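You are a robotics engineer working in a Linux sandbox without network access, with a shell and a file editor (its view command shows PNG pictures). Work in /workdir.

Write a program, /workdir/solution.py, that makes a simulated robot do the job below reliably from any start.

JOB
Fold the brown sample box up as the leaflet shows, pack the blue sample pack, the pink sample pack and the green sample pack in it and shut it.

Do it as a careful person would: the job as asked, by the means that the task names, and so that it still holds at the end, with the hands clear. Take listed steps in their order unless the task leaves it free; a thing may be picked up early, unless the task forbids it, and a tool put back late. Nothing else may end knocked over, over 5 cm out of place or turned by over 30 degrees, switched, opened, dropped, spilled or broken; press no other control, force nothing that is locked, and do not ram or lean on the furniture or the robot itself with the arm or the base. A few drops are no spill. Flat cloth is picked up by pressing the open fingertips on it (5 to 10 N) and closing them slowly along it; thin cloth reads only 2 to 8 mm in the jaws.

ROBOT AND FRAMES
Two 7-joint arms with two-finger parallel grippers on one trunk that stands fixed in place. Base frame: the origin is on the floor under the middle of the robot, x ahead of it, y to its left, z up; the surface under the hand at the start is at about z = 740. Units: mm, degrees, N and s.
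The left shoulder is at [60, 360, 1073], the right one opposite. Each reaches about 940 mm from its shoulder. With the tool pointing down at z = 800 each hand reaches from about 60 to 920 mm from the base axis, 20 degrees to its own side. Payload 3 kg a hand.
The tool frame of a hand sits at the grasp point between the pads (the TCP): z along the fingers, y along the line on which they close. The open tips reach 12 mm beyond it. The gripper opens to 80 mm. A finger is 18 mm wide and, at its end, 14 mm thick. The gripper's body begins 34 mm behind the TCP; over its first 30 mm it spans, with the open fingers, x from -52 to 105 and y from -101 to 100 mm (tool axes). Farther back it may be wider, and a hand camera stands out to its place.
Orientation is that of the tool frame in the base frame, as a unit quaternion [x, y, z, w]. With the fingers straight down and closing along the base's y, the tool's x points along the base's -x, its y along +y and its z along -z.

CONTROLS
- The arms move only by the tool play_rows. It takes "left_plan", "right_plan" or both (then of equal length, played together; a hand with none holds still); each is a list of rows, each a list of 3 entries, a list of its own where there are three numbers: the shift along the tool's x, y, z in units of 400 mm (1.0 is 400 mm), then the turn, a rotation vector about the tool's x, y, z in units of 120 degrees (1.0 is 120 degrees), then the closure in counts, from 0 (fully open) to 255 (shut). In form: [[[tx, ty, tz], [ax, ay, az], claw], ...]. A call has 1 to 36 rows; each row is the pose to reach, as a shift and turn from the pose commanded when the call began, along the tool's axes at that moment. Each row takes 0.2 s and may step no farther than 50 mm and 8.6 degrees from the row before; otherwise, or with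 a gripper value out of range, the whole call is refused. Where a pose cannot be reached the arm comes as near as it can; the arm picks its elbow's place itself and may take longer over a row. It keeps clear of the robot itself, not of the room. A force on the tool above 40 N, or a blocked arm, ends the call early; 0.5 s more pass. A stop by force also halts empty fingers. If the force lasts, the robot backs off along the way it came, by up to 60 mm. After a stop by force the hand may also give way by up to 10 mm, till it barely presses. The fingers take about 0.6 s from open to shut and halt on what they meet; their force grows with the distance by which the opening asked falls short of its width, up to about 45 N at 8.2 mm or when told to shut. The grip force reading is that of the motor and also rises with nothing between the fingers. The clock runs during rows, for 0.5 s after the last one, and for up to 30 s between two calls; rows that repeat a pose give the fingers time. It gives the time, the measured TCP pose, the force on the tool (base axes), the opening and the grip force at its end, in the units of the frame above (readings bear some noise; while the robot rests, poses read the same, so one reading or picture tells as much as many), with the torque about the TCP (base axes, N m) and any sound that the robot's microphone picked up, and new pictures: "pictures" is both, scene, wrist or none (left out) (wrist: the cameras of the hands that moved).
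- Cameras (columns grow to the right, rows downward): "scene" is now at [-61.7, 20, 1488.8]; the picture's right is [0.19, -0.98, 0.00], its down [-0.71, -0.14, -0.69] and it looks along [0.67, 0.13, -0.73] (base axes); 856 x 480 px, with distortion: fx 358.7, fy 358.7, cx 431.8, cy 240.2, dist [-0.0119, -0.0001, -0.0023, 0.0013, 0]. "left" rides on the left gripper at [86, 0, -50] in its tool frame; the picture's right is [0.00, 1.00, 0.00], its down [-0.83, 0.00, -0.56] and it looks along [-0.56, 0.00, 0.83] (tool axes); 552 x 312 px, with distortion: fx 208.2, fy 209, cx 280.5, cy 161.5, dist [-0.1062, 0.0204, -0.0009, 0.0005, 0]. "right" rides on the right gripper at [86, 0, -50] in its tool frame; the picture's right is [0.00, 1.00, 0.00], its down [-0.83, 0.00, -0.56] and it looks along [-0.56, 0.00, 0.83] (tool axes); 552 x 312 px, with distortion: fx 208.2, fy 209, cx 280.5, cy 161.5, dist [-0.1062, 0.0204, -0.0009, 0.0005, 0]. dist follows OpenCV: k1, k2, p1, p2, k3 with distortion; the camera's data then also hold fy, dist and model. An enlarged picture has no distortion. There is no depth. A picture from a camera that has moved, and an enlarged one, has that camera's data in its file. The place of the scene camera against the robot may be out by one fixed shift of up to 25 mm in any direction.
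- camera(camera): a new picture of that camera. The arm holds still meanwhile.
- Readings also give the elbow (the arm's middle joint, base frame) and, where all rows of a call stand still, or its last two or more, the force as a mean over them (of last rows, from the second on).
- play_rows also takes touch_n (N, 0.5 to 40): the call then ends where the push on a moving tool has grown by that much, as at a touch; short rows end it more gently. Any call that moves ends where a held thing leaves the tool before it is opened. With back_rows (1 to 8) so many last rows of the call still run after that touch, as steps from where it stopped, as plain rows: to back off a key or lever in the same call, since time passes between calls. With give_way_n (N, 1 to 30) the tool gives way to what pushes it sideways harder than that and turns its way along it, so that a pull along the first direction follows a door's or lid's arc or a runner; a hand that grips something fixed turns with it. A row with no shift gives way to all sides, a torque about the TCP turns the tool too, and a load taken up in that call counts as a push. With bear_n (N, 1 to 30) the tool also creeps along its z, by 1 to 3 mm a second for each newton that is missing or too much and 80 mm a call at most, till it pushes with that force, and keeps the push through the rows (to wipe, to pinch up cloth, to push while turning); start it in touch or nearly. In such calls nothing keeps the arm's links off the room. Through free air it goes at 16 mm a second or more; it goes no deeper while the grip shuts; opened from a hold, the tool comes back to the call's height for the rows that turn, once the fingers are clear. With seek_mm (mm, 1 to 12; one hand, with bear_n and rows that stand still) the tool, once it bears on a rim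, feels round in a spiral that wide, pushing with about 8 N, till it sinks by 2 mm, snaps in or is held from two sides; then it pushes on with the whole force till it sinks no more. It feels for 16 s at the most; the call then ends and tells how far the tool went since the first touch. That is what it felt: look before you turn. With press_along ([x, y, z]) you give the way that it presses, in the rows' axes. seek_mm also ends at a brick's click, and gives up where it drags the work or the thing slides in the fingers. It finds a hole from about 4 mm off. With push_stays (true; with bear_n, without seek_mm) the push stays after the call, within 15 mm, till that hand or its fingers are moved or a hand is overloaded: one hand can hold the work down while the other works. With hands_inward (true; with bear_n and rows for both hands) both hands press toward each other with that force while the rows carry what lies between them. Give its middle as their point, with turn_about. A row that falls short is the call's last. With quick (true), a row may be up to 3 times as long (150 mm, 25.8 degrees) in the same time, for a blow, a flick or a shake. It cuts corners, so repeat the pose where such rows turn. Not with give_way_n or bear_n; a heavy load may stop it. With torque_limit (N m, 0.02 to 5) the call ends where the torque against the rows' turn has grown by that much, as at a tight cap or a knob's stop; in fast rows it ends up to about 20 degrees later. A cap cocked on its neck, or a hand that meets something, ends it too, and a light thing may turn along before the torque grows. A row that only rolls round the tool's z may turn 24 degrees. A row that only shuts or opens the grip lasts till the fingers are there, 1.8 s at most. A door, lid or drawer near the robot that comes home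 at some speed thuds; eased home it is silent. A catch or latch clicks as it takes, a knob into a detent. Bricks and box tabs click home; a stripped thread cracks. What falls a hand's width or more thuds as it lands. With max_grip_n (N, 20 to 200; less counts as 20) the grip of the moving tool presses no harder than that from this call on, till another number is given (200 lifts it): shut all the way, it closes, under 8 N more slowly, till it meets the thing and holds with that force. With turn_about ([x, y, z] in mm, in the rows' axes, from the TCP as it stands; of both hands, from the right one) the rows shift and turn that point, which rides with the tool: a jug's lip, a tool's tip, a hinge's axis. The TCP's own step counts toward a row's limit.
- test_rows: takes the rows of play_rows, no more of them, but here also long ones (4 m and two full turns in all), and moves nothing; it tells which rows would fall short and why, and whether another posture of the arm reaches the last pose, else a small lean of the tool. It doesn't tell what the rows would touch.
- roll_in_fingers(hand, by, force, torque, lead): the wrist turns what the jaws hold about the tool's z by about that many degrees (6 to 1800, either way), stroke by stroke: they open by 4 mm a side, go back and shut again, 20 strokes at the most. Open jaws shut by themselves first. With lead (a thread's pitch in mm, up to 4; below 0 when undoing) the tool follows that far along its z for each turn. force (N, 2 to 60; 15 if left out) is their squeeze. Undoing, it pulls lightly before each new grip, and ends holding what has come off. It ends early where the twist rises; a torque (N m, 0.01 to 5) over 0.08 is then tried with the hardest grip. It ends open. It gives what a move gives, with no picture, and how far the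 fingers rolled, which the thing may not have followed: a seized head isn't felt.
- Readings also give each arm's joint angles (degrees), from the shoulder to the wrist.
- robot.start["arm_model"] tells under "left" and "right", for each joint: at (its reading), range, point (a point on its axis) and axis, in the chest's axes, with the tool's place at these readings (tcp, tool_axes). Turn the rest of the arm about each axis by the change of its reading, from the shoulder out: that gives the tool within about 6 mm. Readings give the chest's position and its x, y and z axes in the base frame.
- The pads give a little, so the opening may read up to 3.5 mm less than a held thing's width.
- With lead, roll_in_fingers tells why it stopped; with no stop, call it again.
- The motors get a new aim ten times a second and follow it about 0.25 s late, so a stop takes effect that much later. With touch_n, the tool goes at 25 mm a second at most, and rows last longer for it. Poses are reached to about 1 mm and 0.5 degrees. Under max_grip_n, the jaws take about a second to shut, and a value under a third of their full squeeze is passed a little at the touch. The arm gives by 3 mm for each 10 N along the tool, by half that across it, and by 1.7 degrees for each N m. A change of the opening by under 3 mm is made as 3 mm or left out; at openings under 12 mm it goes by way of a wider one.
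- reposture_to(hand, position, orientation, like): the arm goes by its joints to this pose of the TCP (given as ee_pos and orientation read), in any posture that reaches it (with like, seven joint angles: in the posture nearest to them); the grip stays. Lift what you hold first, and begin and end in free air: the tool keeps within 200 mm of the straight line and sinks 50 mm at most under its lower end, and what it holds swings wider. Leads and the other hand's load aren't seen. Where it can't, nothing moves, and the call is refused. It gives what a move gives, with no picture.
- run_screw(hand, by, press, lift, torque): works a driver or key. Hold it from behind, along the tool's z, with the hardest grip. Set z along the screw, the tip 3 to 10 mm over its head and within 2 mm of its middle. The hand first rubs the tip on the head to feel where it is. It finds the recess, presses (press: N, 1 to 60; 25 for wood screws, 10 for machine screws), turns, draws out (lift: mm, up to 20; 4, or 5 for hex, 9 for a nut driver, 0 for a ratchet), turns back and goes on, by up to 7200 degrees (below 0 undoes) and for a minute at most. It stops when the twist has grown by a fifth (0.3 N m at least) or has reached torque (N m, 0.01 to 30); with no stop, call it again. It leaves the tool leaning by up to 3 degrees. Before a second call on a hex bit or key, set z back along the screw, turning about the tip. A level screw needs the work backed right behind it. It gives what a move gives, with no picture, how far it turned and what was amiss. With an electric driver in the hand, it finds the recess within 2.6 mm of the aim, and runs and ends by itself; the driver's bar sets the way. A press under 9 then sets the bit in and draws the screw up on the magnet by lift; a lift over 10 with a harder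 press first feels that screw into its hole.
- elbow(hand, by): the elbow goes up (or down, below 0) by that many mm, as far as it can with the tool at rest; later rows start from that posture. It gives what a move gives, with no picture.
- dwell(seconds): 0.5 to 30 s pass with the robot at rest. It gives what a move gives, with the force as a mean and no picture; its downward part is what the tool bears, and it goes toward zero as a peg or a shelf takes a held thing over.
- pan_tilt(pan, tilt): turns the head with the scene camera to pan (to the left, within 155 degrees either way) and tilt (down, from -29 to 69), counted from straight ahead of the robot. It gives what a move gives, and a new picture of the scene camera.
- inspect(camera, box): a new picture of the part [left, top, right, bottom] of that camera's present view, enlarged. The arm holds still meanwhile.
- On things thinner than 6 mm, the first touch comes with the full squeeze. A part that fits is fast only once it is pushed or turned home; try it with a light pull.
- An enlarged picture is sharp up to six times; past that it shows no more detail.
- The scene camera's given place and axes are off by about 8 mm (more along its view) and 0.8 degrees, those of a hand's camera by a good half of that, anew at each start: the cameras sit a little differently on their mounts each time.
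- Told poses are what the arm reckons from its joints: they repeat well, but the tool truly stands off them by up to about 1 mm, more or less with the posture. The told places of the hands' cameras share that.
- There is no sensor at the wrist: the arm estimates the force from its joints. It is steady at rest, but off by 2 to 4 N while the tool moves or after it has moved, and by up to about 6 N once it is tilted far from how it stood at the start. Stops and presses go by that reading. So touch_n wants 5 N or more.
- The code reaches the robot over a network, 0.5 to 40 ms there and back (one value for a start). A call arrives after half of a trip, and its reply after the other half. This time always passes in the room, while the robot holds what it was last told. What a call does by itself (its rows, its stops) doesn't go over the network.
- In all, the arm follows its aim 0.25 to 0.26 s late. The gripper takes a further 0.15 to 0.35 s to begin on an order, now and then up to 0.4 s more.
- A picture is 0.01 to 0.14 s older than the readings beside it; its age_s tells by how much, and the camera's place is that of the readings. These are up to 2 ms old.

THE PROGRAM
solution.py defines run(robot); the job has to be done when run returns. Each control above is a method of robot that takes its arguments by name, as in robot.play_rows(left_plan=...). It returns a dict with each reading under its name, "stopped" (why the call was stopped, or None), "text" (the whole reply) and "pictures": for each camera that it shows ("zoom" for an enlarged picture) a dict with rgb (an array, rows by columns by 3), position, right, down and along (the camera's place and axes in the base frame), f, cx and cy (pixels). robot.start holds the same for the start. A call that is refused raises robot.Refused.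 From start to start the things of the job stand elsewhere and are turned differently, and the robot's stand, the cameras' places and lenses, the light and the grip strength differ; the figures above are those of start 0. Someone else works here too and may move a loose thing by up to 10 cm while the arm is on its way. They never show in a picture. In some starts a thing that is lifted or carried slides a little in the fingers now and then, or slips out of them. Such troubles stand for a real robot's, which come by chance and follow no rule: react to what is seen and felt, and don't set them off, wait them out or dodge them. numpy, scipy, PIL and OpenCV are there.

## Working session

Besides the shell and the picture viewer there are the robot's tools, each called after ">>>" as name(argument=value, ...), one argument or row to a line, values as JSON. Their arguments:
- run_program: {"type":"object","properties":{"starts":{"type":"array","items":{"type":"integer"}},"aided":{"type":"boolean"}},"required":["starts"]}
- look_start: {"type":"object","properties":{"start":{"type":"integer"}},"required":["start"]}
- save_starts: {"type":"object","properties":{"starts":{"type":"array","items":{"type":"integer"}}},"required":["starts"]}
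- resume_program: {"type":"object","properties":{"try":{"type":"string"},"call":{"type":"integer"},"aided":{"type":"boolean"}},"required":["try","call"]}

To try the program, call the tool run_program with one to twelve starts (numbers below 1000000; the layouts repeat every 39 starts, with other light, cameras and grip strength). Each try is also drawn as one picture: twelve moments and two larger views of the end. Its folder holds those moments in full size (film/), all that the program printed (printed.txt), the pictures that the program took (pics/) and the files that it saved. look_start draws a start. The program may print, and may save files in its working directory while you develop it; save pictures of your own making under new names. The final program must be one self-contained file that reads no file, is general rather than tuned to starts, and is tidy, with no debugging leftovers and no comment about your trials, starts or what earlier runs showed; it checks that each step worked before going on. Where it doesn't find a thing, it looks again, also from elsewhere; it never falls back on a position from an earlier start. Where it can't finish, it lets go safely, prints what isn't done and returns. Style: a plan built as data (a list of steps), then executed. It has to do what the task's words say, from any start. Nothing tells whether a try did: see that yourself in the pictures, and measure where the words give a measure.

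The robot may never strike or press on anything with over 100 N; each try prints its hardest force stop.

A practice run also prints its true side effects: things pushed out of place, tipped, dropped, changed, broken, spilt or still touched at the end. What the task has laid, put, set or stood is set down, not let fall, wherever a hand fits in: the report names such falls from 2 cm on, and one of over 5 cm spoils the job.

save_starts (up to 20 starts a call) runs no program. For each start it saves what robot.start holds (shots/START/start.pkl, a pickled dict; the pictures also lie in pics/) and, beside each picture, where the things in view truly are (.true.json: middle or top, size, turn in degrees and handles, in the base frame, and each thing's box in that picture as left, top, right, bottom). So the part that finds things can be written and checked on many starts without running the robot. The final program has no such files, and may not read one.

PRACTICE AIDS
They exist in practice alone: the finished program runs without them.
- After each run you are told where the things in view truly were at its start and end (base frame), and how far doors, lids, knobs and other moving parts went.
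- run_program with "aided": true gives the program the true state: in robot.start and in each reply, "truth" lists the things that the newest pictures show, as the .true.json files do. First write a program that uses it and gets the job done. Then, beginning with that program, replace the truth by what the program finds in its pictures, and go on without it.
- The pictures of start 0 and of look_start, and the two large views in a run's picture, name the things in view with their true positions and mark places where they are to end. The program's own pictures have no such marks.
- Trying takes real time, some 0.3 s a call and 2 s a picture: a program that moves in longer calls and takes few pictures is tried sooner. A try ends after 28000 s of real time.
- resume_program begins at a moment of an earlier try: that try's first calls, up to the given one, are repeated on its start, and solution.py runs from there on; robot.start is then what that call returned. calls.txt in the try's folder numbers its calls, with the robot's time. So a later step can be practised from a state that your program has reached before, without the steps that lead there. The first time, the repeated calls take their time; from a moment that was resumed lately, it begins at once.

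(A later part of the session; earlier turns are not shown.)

View /workdir/m.png

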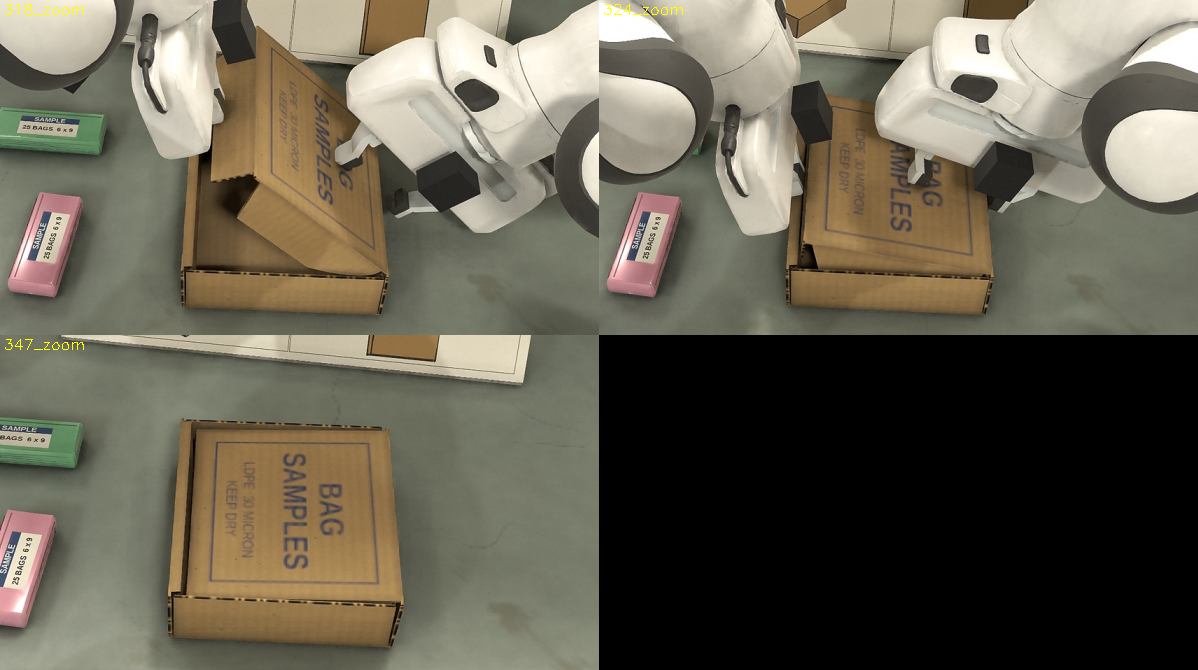

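```bash
cd /workdir; ls; ls dev; wc -l dev/*.py; cat mk; cat L
```

```text
L
arm.py
dev
dump.py
geo.py
m.png
mk
mont.py
pics
rect.py
runs
shots
solution.py
start0
e1.py
e10.py
e11.py
e12.py
e13.py
e14.py
e15.py
e16.py
e17.py
e18.py
e19.py
e2.py
e20.py
e21.py
e22.py
e23.py
e24.py
e25.py
e26.py
e27.py
e28.py
e29.py
e3.py
e30.py
e31.py
e4.py
e5.py
e6.py
e7.py
e8.py
e9.py
lib0.py
lib1.py
lib2.py
   14 dev/e1.py
   13 dev/e10.py
    7 dev/e11.py
   20 dev/e12.py
    6 dev/e13.py
   19 dev/e14.py
   26 dev/e15.py
   30 dev/e16.py
   13 dev/e17.py
   11 dev/e18.py
    8 dev/e19.py
   26 dev/e2.py
   17 dev/e20.py
   13 dev/e21.py
   23 dev/e22.py
   14 dev/e23.py
   18 dev/e24.py
   12 dev/e25.py
   20 dev/e26.py
   27 dev/e27.py
   10 dev/e28.py
   14 dev/e29.py
    6 dev/e3.py
   27 dev/e30.py
   29 dev/e31.py
   38 dev/e4.py
   24 dev/e5.py
   37 dev/e6.py
   24 dev/e7.py
    8 dev/e8.py
   17 dev/e9.py
  104 dev/lib0.py
   95 dev/lib1.py
  148 dev/lib2.py
  918 total
#!/bin/bash
cd /workdir; cat dev/lib0.py dev/lib1.py dev/lib2.py dev/$1.py > solution.py
#!/bin/bash
d=$(ls -d /workdir/runs/* | tail -1); cat $d/log.txt | cut -c1-260
```

```bash
cd /workdir; cat dev/lib0.py dev/lib1.py
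```

```text
import numpy as np, cv2, pickle, time
from scipy.spatial.transform import Rotation as Rot, Slerp
np.set_printoptions(precision=1,suppress=True,linewidth=200)
A=lambda *v: np.array(v,float)
def unit(v): v=np.asarray(v,float); return v/np.linalg.norm(v)
def rot(axis,deg): return Rot.from_rotvec(unit(axis)*np.radians(deg)).as_matrix()
def frame(z,x):
    z=unit(z); x=unit(np.asarray(x,float)-z*np.dot(x,z)); return np.column_stack([x,np.cross(z,x),z])
class Rig:
    def __init__(s,robot):
        s.robot=robot; s.r=robot.start; s.cmd={}; s.gap={}; s.truth={}
        s.take(robot.start)
        for h in('left','right'):
            s.cmd[h]=s.pose(h); s.gap[h]=80. if s.r[h+'_grip_width']>75 else (0. if s.r[h+'_grip_width']<3 else s.r[h+'_grip_width'])
    def take(s,r):
        if 'left_ee_pos' in r: s.r=r
        for t in r.get('truth') or []: s.truth[t['name'].replace('brown sample box ','')]=dict(t,t=r.get('clock'))
        return r
    def pose(s,h): return np.array(s.r[h+'_ee_pos']),Rot.from_quat(s.r[h+'_orientation']).as_matrix()
    def force(s,h): return np.array(s.r[h+'_wrist_force'])
    def move(s,paths,step=45.,turn=8.,**kw):
        """paths: hand -> list of (p,R,gap); equal lengths"""
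        hands=list(paths); n=len(paths[hands[0]]); rows={h:[] for h in hands}
        cur={h:(*s.cmd[h],s.gap[h]) for h in hands}
        for i in range(n):
            k=1
            for h in hands:
                p,R,g=paths[h][i]
                k=max(k,int(np.ceil(np.linalg.norm(p-cur[h][0])/step)),int(np.ceil(np.degrees(Rot.from_matrix(cur[h][1].T@R).magnitude())/turn)))
            for h in hands:
                p,R,g=paths[h][i]; p0,R0,g0=cur[h]; g=g0 if g is None else g
                rv=Rot.from_matrix(R0.T@R).as_rotvec()
                for j in range(1,k+1):
                    rows[h].append((p0+(p-p0)*j/k,R0@Rot.from_rotvec(rv*j/k).as_matrix(),g))
                cur[h]=(p,R,g)
        N=len(rows[hands[0]]); a=0
        while a<N:
            b=min(N,a+36); args=dict(kw)
            for h in hands:
                for j in range(a+1,b):
                    if np.degrees(Rot.from_matrix(s.cmd[h][1].T@rows[h][j][1]).magnitude())>115: b=j;break
            for h in hands:
                p0,R0=s.cmd[h]
                args[h+'_plan']=[[(R0.T@(p-p0)/400).tolist(),(np.degrees(Rot.from_matrix(R0.T@R).as_rotvec())/120).tolist(),int(round(255*(1-g/80)))] for p,R,g in rows[h][a:b]]
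            if b<N: args.pop('pictures',None)
            r=s.take(s.robot.play_rows(**args))
            for h in hands:
                s.cmd[h]=rows[h][b-1][:2]; s.gap[h]=rows[h][b-1][2]
            if r['stopped'] or 'out of reach' in r['text']:
                for h in hands:
                    if r['stopped'] or h+' hand out of reach' in r['text']: s.cmd[h]=s.pose(h)
                return r
            a=b
        return r
    def test(s,paths):
        args={}
        for h,ps in paths.items():
            p0,R0=s.cmd[h]
            args[h+'_plan']=[[(R0.T@(p-p0)/400).tolist(),(np.degrees(Rot.from_matrix(R0.T@R).as_rotvec())/120).tolist(),int(round(255*(1-(s.gap[h] if g is None else g)/80)))] for p,R,g in ps]
        return s.robot.test_rows(**args)
    def go(s,h,p=None,R=None,g=None,**kw):
        p=s.cmd[h][0] if p is None else np.asarray(p,float); R=s.cmd[h][1] if R is None else R
        return s.move({h:[(p,R,g)]},**kw)
    def cam(s,c): return s.take(s.robot.camera(camera=c))
    def zoom(s,c,box): return s.take(s.robot.inspect(camera=c,box=[int(b) for b in box]))
    def angles(s): return ' '.join(f"{''.join(w[0] for w in n.split()).upper()}={t['now']:.0f}{'' if t['t']==s.r['clock'] else '?'}" for n,t in sorted(s.truth.items()) if 'now' in t)
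def project(c,P):
    d=np.asarray(P,float)-c['position']; z=d@c['along']; x=d@c['right']/z; y=d@c['down']/z
    if 'dist' in c:
        k1,k2,p1,p2,k3=c['dist']; r2=x*x+y*y; q=1+k1*r2+k2*r2*r2+k3*r2**3
        x,y=x*q+2*p1*x*y+p2*(r2+2*x*x),y*q+p1*(r2+2*y*y)+2*p2*x*y
    return np.stack([x*c['f']+c['cx'],y*c.get('fy',c['f'])+c['cy']],-1)
DOWN=frame([0,0,-1],[-1,0,0])
class Box:
    def __init__(s,c,yaw): s.c=A(c[0],c[1],740); s.R=rot([0,0,1],yaw); s.yaw=yaw
    def __call__(s,x,y=None,z=None): return s.c+s.R@(A(x,y,z) if y is not None else np.asarray(x,float))
    def inv(s,p): return s.R.T@(np.asarray(p)-s.c)
    def F(s,z,x): return s.R@frame(z,x)
def truebox(g):
    c=np.array(g.truth['brown sample box']['centre']); yaw=g.truth['brown sample box']['yaw']
    return Box(c,yaw)
LOG=open('log.txt','w')
def log(*a): print(*a,file=LOG,flush=True)
def st(g,B,tag='',hands='LR'):
    r=g.r; b=g.truth.get('brown sample box',{}); o=f"{tag}"
    f=lambda v:'['+' '.join(f'{x:.1f}' for x in v)+']'
    for H,h in (('L','left'),('R','right')):
        if H in hands: o+=f" {H}{f(B.inv(r[h+'_ee_pos']))} f{f(B.R.T@g.force(h))} w{r[h+'_grip_width']:.0f}"
    an=' '.join(f"{''.join(w[0] for w in n.split()).upper()}={t['now']:.0f}" for n,t in sorted(g.truth.items()) if 'now' in t and t['t']==r['clock'] and abs(t['now'])>1.4)
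    c=B.inv(b.get('centre',[0,0,0]))
    log(o,'|',an,f"| box {c[0]:.0f} {c[1]:.0f} {c[2]:.0f} y{(b.get('yaw',0)-B.yaw+180)%360-180:.0f} t{b.get('tilt')}", (r['stopped'] or '')[:170], *[l[:400] for l in r['text'].split('\n') if not l.startswith(('left_','right_','clock','chest','head pan','stopped in','truth','left joints allow','right joints allow'))])
def view(g,B,c=(0,0,20),w=110):
    if not hasattr(g,'sc'): g.sc=g.robot.start.get('pictures',{}).get('scene') or g.cam('scene')['pictures']['scene']
    sc=g.sc
    u=project(sc,B(*c)); g.zoom('scene',[u[0]-w,u[1]-w*.56,u[0]+w,u[1]+w*.56])

TIP=11.7; FT=14.
class Crease:
    """o: point on hinge line at table level (box frame), u: outward; xdir: where the tool x points"""
    def __init__(s,B,o,u,xdir): s.B=B; s.o=A(*o,0); s.u=A(*u,0); s.x=A(*xdir,0); s.w=A(0,0,1)
    def pose(s,roll,pt,tool=(0,0)):
        r=np.radians(roll); out=s.u*np.cos(r)+s.w*np.sin(r); z=s.u*np.sin(r)-s.w*np.cos(r)
        p=s.o+s.u*pt[0]+s.w*pt[1]-out*tool[0]-z*tool[1]
        return s.B(p),s.B.F(z,s.x)

UP=A(0,0,1); T=2.7; HW=9.
def split(R,h):
    """yaw from DOWN (unwrapped for this hand) and tilt vector"""
    z=R[:,2]; ax=np.cross(-UP,z); n=np.linalg.norm(ax)
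    tv=ax/n*np.arctan2(n,-z[2]) if n>1e-9 else ax*0
    x=Rot.from_rotvec(-tv).apply(R[:,0]); yaw=np.degrees(np.arctan2(-x[1],-x[0])); mid=-90 if h=='left' else 90
    return (yaw-mid+180)%360-180+mid,tv
def travel(g,goals,high=None,**kw): return g.move(route(g,goals,high),**kw)
def route(g,goals,high=None):
    """rise, cross over with joint-7 aware turning, come down"""
    paths={}; n=1
    for h,(p,R,gap) in goals.items():
        n=max(n,int(abs(split(R,h)[0]-split(g.cmd[h][1],h)[0])//30)+1)
    for h,(p,R,gap) in goals.items():
        p0,R0=g.cmd[h]; (y0,t0),(y1,t1)=split(R0,h),split(R,h)
        z=max(high or 0,p0[2],p[2]); a=A(p0[0],p0[1],z); b=A(p[0],p[1],z)
        paths[h]=[(a,R0,None)]+[(a+(b-a)*k,Rot.from_rotvec(t0+(t1-t0)*k).as_matrix()@rot(UP,y0+(y1-y0)*k)@DOWN,gap) for k in np.arange(1,n+1)/n]+[(p,R,gap)]
    return paths
REST=[-115.6,49.4,96,144.3,-59.5,61.2,-67.3]
def restpose(h): k=1 if h=='left' else -1; return A(470,500*k,930),rot(UP,-90*k)@DOWN
def park(g,*hs,reset=False):
    if not reset: travel(g,{h:(*restpose(h),None) for h in hs},high=860)
    for h in hs:
        if np.abs(A(*g.r[h+'_joint angles'])-REST).max()>8:
            p,R=restpose(h); g.take(g.robot.reposture_to(hand=h,position=p.tolist(),orientation=Rot.from_matrix(R).as_quat().tolist(),like=REST)); g.cmd[h]=(p,R)
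            log('repost',h,g.r[h+'_joint angles'],g.r[h+'_ee_pos'],g.r['clock'])
def hold(g,B,h,pt,cam,lean,deg,gap=0,h0=T):
    l=unit(A(*lean,0)); z=-UP*np.cos(np.radians(deg))-l*np.sin(np.radians(deg))
    R=B.F(z,A(*cam,0))
    cs=[R@A(a*HW,b*(FT+gap/2),TIP) for a in(-1,1) for b in (-1,1)]
    low=min(c[2] for c in cs); c=np.mean([c for c in cs if c[2]<low+.5],0)
    return lambda dz:(B(*pt,h0+dz)-c,R,gap)
def mroll(g,h,C):
    z=C.B.R.T@g.pose(h)[1][:,2]; return np.degrees(np.arctan2(z@C.u,-z[2]))

def bear(g,want,base,k=2.6,tol=1.5,n=4):
    """want: hand -> (direction, force)"""
    for i in range(n):
        err={h:f+(g.force(h)-base[h])@d for h,(d,f) in want.items()}
        mv={h:[(g.cmd[h][0]+want[h][0]*np.clip(e/k,-6,6),g.cmd[h][1],None)] for h,e in err.items() if abs(e)>tol}
        if not mv: return
        g.move(mv,step=2)
class Flap:
    """hinge through o (box xy), pointing along u when flat, length L; the hand leans along side by rho"""
    def __init__(s,B,o,u,L,side=(0,0),rho=0,psi=20): s.psi=psi; s.B=B; s.o=A(*o,T/2); s.u=unit(A(*u,0)); s.L=L; s.side=A(*side,0); s.rho=rho
    def pose(s,pu,pz,lean=0):
        R=frame(-UP,s.u); k=np.sign(R[:,1]@s.side)
        R=rot(np.cross(UP,s.u),lean)@R@rot(UP,k*s.psi)@rot((1,0,0),k*s.rho)
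        return s.B(s.o+s.u*pu+UP*pz-R@A(-HW,k*FT,TIP)),s.B.R@R,0
    def pt(s,a,r):
        t=np.radians(a); return A(r*np.cos(t)+T/2*np.sin(t),r*np.sin(t)-T/2*np.cos(t))
    def push(s,a,deep=13,pre=6,lean=0):
        l=np.radians(lean)
        if a<=90-lean: return s.pose(*np.maximum(s.pt(a,s.L)-A(pre,0)-deep*A(np.sin(l),np.cos(l)),(-99,1.5)),lean)
        t=np.radians(a); return s.pose(*(s.pt(a,s.L-deep)+pre*A(-np.sin(t),np.cos(t))),lean)
def lift(g,hl,hh,o,u,L,hp,side,rho=15,N=13,first=42,top=112,press=22,hdeg=22,hcam=None,hlean=None,cuts=()):
    B=truebox(g); u=A(*u); side=A(*side); U=B.R@A(*u,0)
    H=hold(g,B,hh,hp,-u if hcam is None else hcam,-side if hlean is None else hlean,hdeg); F=Flap(B,o,u,L,side,rho)
    travel(g,{hh:H(6),hl:F.pose(L+5,4)},high=840); st(g,B,'hover')
    base={h:g.force(h) for h in (hl,hh)}
    g.move({hh:[H(-7)],hl:[F.pose(L+5,-2.3)]},step=4)
    bear(g,{hh:(-UP,press),hl:(-UP,2)},base); st(g,B,'down')
    g.go(hl,g.cmd[hl][0]-U*10,step=2)
    bear(g,{hl:(-U,N)},base,k=1.8); st(g,B,'in')
    p,R=g.cmd[hl]; d=(g.pose(hl)[0]-p)@U; rows=[]
    for a in range(3,first+1,3):
        q=F.pt(a,L-d)-F.pt(0,L-d); rows.append((p+U*q[0]+UP*q[1],R,0))
        if a in cuts: g.move({hl:rows}); rows=[]; st(g,B,f'a{a}')
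    if rows: g.move({hl:rows})
    st(g,B,f'first d{d:.1f}')
    a0=first-22
    g.move({hl:[F.pose(*(F.pt(first-10,L)+A(8,4))),F.pose(L+8,F.pt(a0,L)[1]),F.pose(L+5,F.pt(a0,L)[1]-13)]},step=10); st(g,B,'again',hl[0].upper())
    rows=[]
    for a in [*range(a0,top,5),top]:
        rows.append(F.push(a))
        if a in cuts: g.move({hl:rows}); rows=[]; st(g,B,f'b{a}')
    if rows: g.move({hl:rows})
    st(g,B,'top')
    back=[F.push(a,pre=0) for a in np.linspace(top,top-32,4)]
    g.move({hl:back+[(back[-1][0]+UP*50,R,0)],hh:[(*g.cmd[hh],0)]*4+[H(70)]}); st(g,B,'off')
def fork(g,h,o,u,L,xdir,a0=58,tops=(112,),ins=22):
    B=truebox(g); C=Crease(B,o,u,xdir); H=h[0].upper()
    def at(a,r,gap,off=0,roll=None):
        t=np.radians(a); return (*C.pose(a-90 if roll is None else roll,(r*np.cos(t)+off*np.sin(t),T/2+r*np.sin(t)-off*np.cos(t)),(0,TIP)),gap)
    travel(g,{h:at(a0,L+15,50,8)},high=860); st(g,B,'fork',H)
    g.move({h:[at(a0,L-ins,50,8)]},step=15); st(g,B,'over',H)
    g.move({h:[at(a0,L-ins,0)]*3}); st(g,B,'shut',H)
    last=a0
    for a in tops:
        g.move({h:[at(b,L-ins,0) for b in np.linspace(last,a,8)[1:]]}); st(g,B,f'f{a}',H)
        last=a-22
        g.move({h:[at(last,L-ins,0),at(last,L-ins,20),at(last,L-ins,20)]}); st(g,B,'  rel',H)
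        if a!=tops[-1]: g.move({h:[at(last,L-ins,0)]*3})
    g.move({h:[at(last,L+40,20)]}); st(g,B,'off',H)
```

```bash
cd /workdir; cat dev/lib2.py
```

```text
FAR=((70,130),(0,12))

def crease(g,hl,hh,o,u,L,hp,side,top,rho=12,hdeg=12,N=8,first=50,press=22,wait=5,hcam=None,hlean=None,cuts=(),lean=((40,90),(0,20))):
    B=truebox(g); u=A(*u); side=A(*side); U=B.R@A(*u,0); sync(g)
    H=hold(g,B,hh,hp,-u if hcam is None else hcam,-side if hlean is None else hlean,hdeg); F=Flap(B,o,u,L,side,rho)
    travel(g,{hh:H(6),hl:F.pose(L+5,4)},high=850)
    base={h:g.force(h) for h in (hl,hh)}
    g.move({hh:[H(-7)],hl:[F.pose(L+5,-2.3)]},step=4)
    bear(g,{hh:(-UP,press),hl:(-UP,2)},base)
    g.go(hl,g.cmd[hl][0]-U*9,step=2)
    bear(g,{hl:(-U,N)},base,k=1.8); st(g,B,'in')
    p,R=g.cmd[hl]; d=(g.pose(hl)[0]-p)@U; rows=[]
    for a in range(3,first+1,3):
        q=F.pt(a,L-d)-F.pt(0,L-d); rows.append((p+U*q[0]+UP*q[1],R,0))
    g.move({hl:rows}); st(g,B,f'first d{d:.1f}',hl[0].upper())
    a0=first-30
    g.move({hl:[F.pose(*(F.pt(first-10,L)+A(8,4))),F.pose(L+8,F.pt(a0,L)[1]),F.pose(L+5,max(0,F.pt(a0,L)[1]-13))]},step=10); st(g,B,'again',hl[0].upper())
    rows=[]
    for a in [*range(a0,top,5),top]:
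        rows.append(F.push(a,pre=np.interp(a,[60,120],[6,2]),lean=np.interp(a,*lean)))
        if a in cuts: g.move({hl:rows}); rows=[]; st(g,B,f'b{a}',hl[0].upper())
    if rows: g.move({hl:rows})
    g.take(g.robot.dwell(seconds=wait)); st(g,B,'top')
    back=[F.push(a,pre=0,lean=np.interp(a,*lean)) for a in np.linspace(top,top*.55,6)]
    g.move({hl:back+[(back[-1][0]+UP*50,back[-1][1],0)],hh:[(*g.cmd[hh],0)]*6+[H(70)]}); st(g,B,'off','')

def earpose(B,sx,sy,e,rho,off=0,sig=79,zt=24):
    """closed fingers, long axis along box x, camera away from the tray; a corner touches the ear"""
    s=np.radians(sig); t=np.radians(e)
    er=A(sx*np.cos(s),0,np.sin(s)); n=A(-sx*np.sin(s),0,np.cos(s)); y=A(0,sy,0)
    d=y*np.cos(t)+n*np.sin(t); m=y*np.sin(t)-n*np.cos(t)
    r=np.interp(e,[60,90],[42,zt-4])
    c=A(sx*91.5,sy*78.2,T/2)+er*r+d*rho+m*(T/2+off)
    k=np.interp(e,[75,105],[1,-1])
    p=A(c[0]+sx*FT*k,c[1]+sy*HW,zt+TIP)
    return B(p),B.F(-UP,y),0
def ears(g,hl,hh,sy,hp,top=165,wait=5,cuts=()):
    B=truebox(g); H=hold(g,B,hh,hp,(0,-sy),(0,-sy),0)
    for i,sx in enumerate((-1,1)):
        E=lambda e,off=0:earpose(B,sx,sy,e,40,off)
        if i==0:
            travel(g,{hh:H(6),hl:E(0,8)},high=850); base={hh:g.force(hh)}
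            g.move({hh:[H(-7)]},step=4); bear(g,{hh:(-UP,20)},base)
        else: travel(g,{hl:E(0,8)},high=820)
        st(g,B,'at')
        rows=[]
        for e in [*range(0,top,10),top]:
            rows.append(E(e))
            if e in cuts: g.move({hl:rows}); rows=[]; st(g,B,f'e{e}',hl[0].upper())
        g.move({hl:rows}); g.take(g.robot.dwell(seconds=wait)); st(g,B,'top',hl[0].upper())
        back=[E(e) for e in np.linspace(top,80,6)]
        g.move({hl:back+[(back[-1][0]+UP*50,back[-1][1],0)]}); st(g,B,'off','')
    g.move({hh:[H(70)]})

def sync(g,*hs):
    for h in hs or ('left','right'): g.cmd[h]=g.pose(h)
def earfork(B,sx,sy,e,gap,k,sig=82,rho=30,r=26,up=0):
    s=np.radians(sig); t=np.radians(e)
    er=A(sx*np.cos(s),0,np.sin(s)); n=A(-sx*np.sin(s),0,np.cos(s)); y=A(0,sy,0)
    d=y*np.cos(t)+n*np.sin(t)
    return B(A(sx*91.5,sy*78.2,T/2)+er*(r+TIP+up)+d*rho),B.F(-er,d*k),gap
def ears(g,hl,hh,sy,hp,top=150,wait=5,cuts=()):
    B=truebox(g); H=hold(g,B,hh,hp,(0,-sy),(0,-sy),0); sync(g)
    for i,sx in enumerate((-1,1)):
        E=lambda e,gap,up=0:earfork(B,sx,sy,e,gap,1,up=up)
        if i==0:
            travel(g,{hh:H(6),hl:E(0,30)},high=850); base={hh:g.force(hh)}
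            g.move({hh:[H(-7)]},step=4); bear(g,{hh:(-UP,20)},base)
        else: travel(g,{hl:E(0,30)},high=830)
        g.move({hl:[E(0,0)]}); st(g,B,'at')
        rows=[]
        for e in np.linspace(0,top,20)[1:]:
            rows.append(E(e,0))
            if len(rows)>=7 and cuts: g.move({hl:rows}); rows=[]; st(g,B,f'e{e:.0f}',hl[0].upper())
        g.move({hl:rows}); g.take(g.robot.dwell(seconds=wait)); st(g,B,'top',hl[0].upper())
        g.move({hl:[E(e,0) for e in np.linspace(top,90,9)[1:]]}); st(g,B,'back',hl[0].upper())
        g.move({hl:[E(90,20)]*3+[E(90,20,50)]}); st(g,B,'off',''); log(g.r[hl+'_joint angles'])
    g.move({hh:[H(70)]})

def sidegrip(B,sx,y,gap,up=0,sig=86,r=24,tilt=0):
    s=np.radians(sig); er=A(sx*np.cos(s),0,np.sin(s)); t=np.radians(tilt)
    z=-er*np.cos(t)-A(0,1,0)*np.sin(t)
    return B(A(sx*91.5,y,T/2)+er*(r+up)-z*TIP),B.F(z,A(0,1,0)),gap

def chain(a1,a2,d):
    D=lambda a:A(-np.cos(np.radians(a)),np.sin(np.radians(a)))
    return A(-81.6,T/2)+48.1*D(a1)+6.8*D(a1+a2)+d*D(a1+2*a2)+T/2*D(a1+2*a2-90)
def jaw(B,x,pt,tau,gap,at='Ai',cam=1):
    t=np.radians(tau); z=A(0,np.sin(t),-np.cos(t)); o=A(0,-np.cos(t),-np.sin(t))
    k={'Ao':FT+gap/2,'Ai':gap/2,'mid':0,'Bi':-gap/2}[at]
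    return B(A(x,*pt)+o*k-z*TIP),B.F(z,A(cam,0,0)),gap

def crease(g,hl,hh,o,u,L,hp,side,top,rho=12,hdeg=12,pre=8,first=60,press=24,wait=5,hcam=None,hlean=None,cuts=(),lean=((40,90),(0,20))):
    B=truebox(g); u=A(*u); side=A(*side); U=B.R@A(*u,0); sync(g)
    H=hold(g,B,hh,hp,-u if hcam is None else hcam,-side if hlean is None else hlean,hdeg); F=Flap(B,o,u,L,side,rho)
    travel(g,{hh:H(6),hl:F.pose(L+5,4)},high=850)
    base={h:g.force(h) for h in (hl,hh)}
    g.move({hh:[H(-8)],hl:[F.pose(L+5,-3)]},step=4)
    bear(g,{hh:(-UP,press)},base); st(g,B,'down',hl[0].upper())
    z0=g.pose(hl)[0][2]; z=-3+(z0-g.cmd[hl][0][2])-.7; F.o[2]+=z+.7+T/2
    log('touch',z+.7+T/2)
    z=-T/2-.7
    g.move({hl:[F.pose(L+5,z)]+[F.pose(L+5-k,z) for k in (2,4,6)]}); st(g,B,'slide',hl[0].upper())
    z-=np.clip(g.pose(hl)[0][2]-z0-.3,0,1.5)
    g.move({hl:[F.pose(L-pre,z)]},step=2); st(g,B,'in')
    p,R=g.cmd[hl]; rows=[]
    for a in range(3,first+1,3):
        q=F.pt(a,L-pre)-F.pt(0,L-pre); rows.append((p+U*q[0]+UP*(q[1]+min(a/3,2)),R,0))
    g.move({hl:rows}); st(g,B,f'first',hl[0].upper())
    a0=15
    g.move({hl:[F.pose(*(F.pt(first-15,L)+A(10,4))),F.pose(L+8,F.pt(a0,L)[1]),F.pose(L+5,max(1.5,F.pt(a0,L)[1]-13))]},step=10); st(g,B,'again',hl[0].upper())
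    rows=[]
    for a in [*range(a0,top,5),top]:
        rows.append(F.push(a,pre=np.interp(a,[60,120],[6,2]),lean=np.interp(a,*lean)))
        if a in cuts: g.move({hl:rows}); rows=[]; st(g,B,f'b{a}',hl[0].upper())
    if rows: g.move({hl:rows})
    g.take(g.robot.dwell(seconds=wait)); st(g,B,'top')
    back=[F.push(a,pre=0,lean=np.interp(a,*lean)) for a in np.linspace(top,top*.55,6)]
    g.move({hl:back+[(back[-1][0]+UP*50,back[-1][1],0)],hh:[(*g.cmd[hh],0)]*6+[H(70)]}); st(g,B,'off','')
D2=lambda a:A(np.cos(np.radians(a)),np.sin(np.radians(a)))
def lidpt(a,b,s,off=0):
    """(y,z) on the lid at s from its hinge; off: out of its outer face"""
    return A(81.6,T/2)+48*D2(a)+s*D2(a+b)+off*D2(a+b-90)
def yz(B,x,pt,tau,gap,cam=1,k=0):
    """tip middle at pt; tau>0: body leans to +y; k: shift along the closing axis toward +y"""
    t=np.radians(tau); z=A(0,-np.sin(t),-np.cos(t)); o=A(0,np.cos(t),-np.sin(t))
    return B(A(x,*pt)+o*k-z*TIP),B.F(z,A(cam,0,0)),gap
def sync(g,*hs): pass
def home(g,*hs):
    for h in hs or ('left','right'):
        p,R=restpose(h); g.take(g.robot.reposture_to(hand=h,position=p.tolist(),orientation=Rot.from_matrix(R).as_quat().tolist(),like=REST)); g.cmd[h]=(p,R)
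def earpush(B,sx,e,rho=40,off=0,z=25):
    t=np.radians(e); d=A(-sx*np.sin(t),np.cos(t)); m=A(sx*np.cos(t),np.sin(t))
    c=A(sx*91.5,78.2)+rho*d+(T/2+off)*m+A(-sx*FT,HW)
    return B(*c,z+TIP),B.F(-UP,(0,1,0)),0
def poke(B,x,pt,tau,gap=0,cam=1,k=1):
    """closing axis along x. tau>0: body leans to +y. cam=1: camera on the -y/upper side. k=1: pt is the tip's -y/upper corner"""
    t=np.radians(tau); z=A(0,-np.sin(t),-np.cos(t)); o=A(0,-np.cos(t),np.sin(t))
    return B(A(x,*pt)-o*k*HW-z*TIP),B.F(z,o*cam),gap
def recrease(g,hl,hh,o,u,L,hp,side,a0,top,rho=12,hdeg=12,lean=((40,90),(0,20))):
    B=truebox(g); u=A(*u); side=A(*side)
    H=hold(g,B,hh,hp,-u,-side,hdeg); F=Flap(B,o,u,L,side,rho); P=lambda a,pre=2:F.push(a,pre=pre,lean=np.interp(a,*lean))
    travel(g,{hh:H(6),hl:P(a0,-6)},high=850); base={hh:g.force(hh)}
    g.move({hh:[H(-8)]},step=4); bear(g,{hh:(-UP,22)},base)
    g.move({hl:[P(a) for a in [*range(a0,top,5),top]]}); g.take(g.robot.dwell(seconds=3)); st(g,B,'top')
    back=[P(a,0) for a in np.linspace(top,top*.5,6)]
    g.move({hl:back+[(back[-1][0]+UP*50,back[-1][1],0)],hh:[(*g.cmd[hh],0)]*6+[H(70)]}); st(g,B,'off','')
def flappt(a,b,c,r,off=T/2): return lidpt(a,b,153)+r*D2(a+b+c)+off*D2(a+b+c-90)
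```

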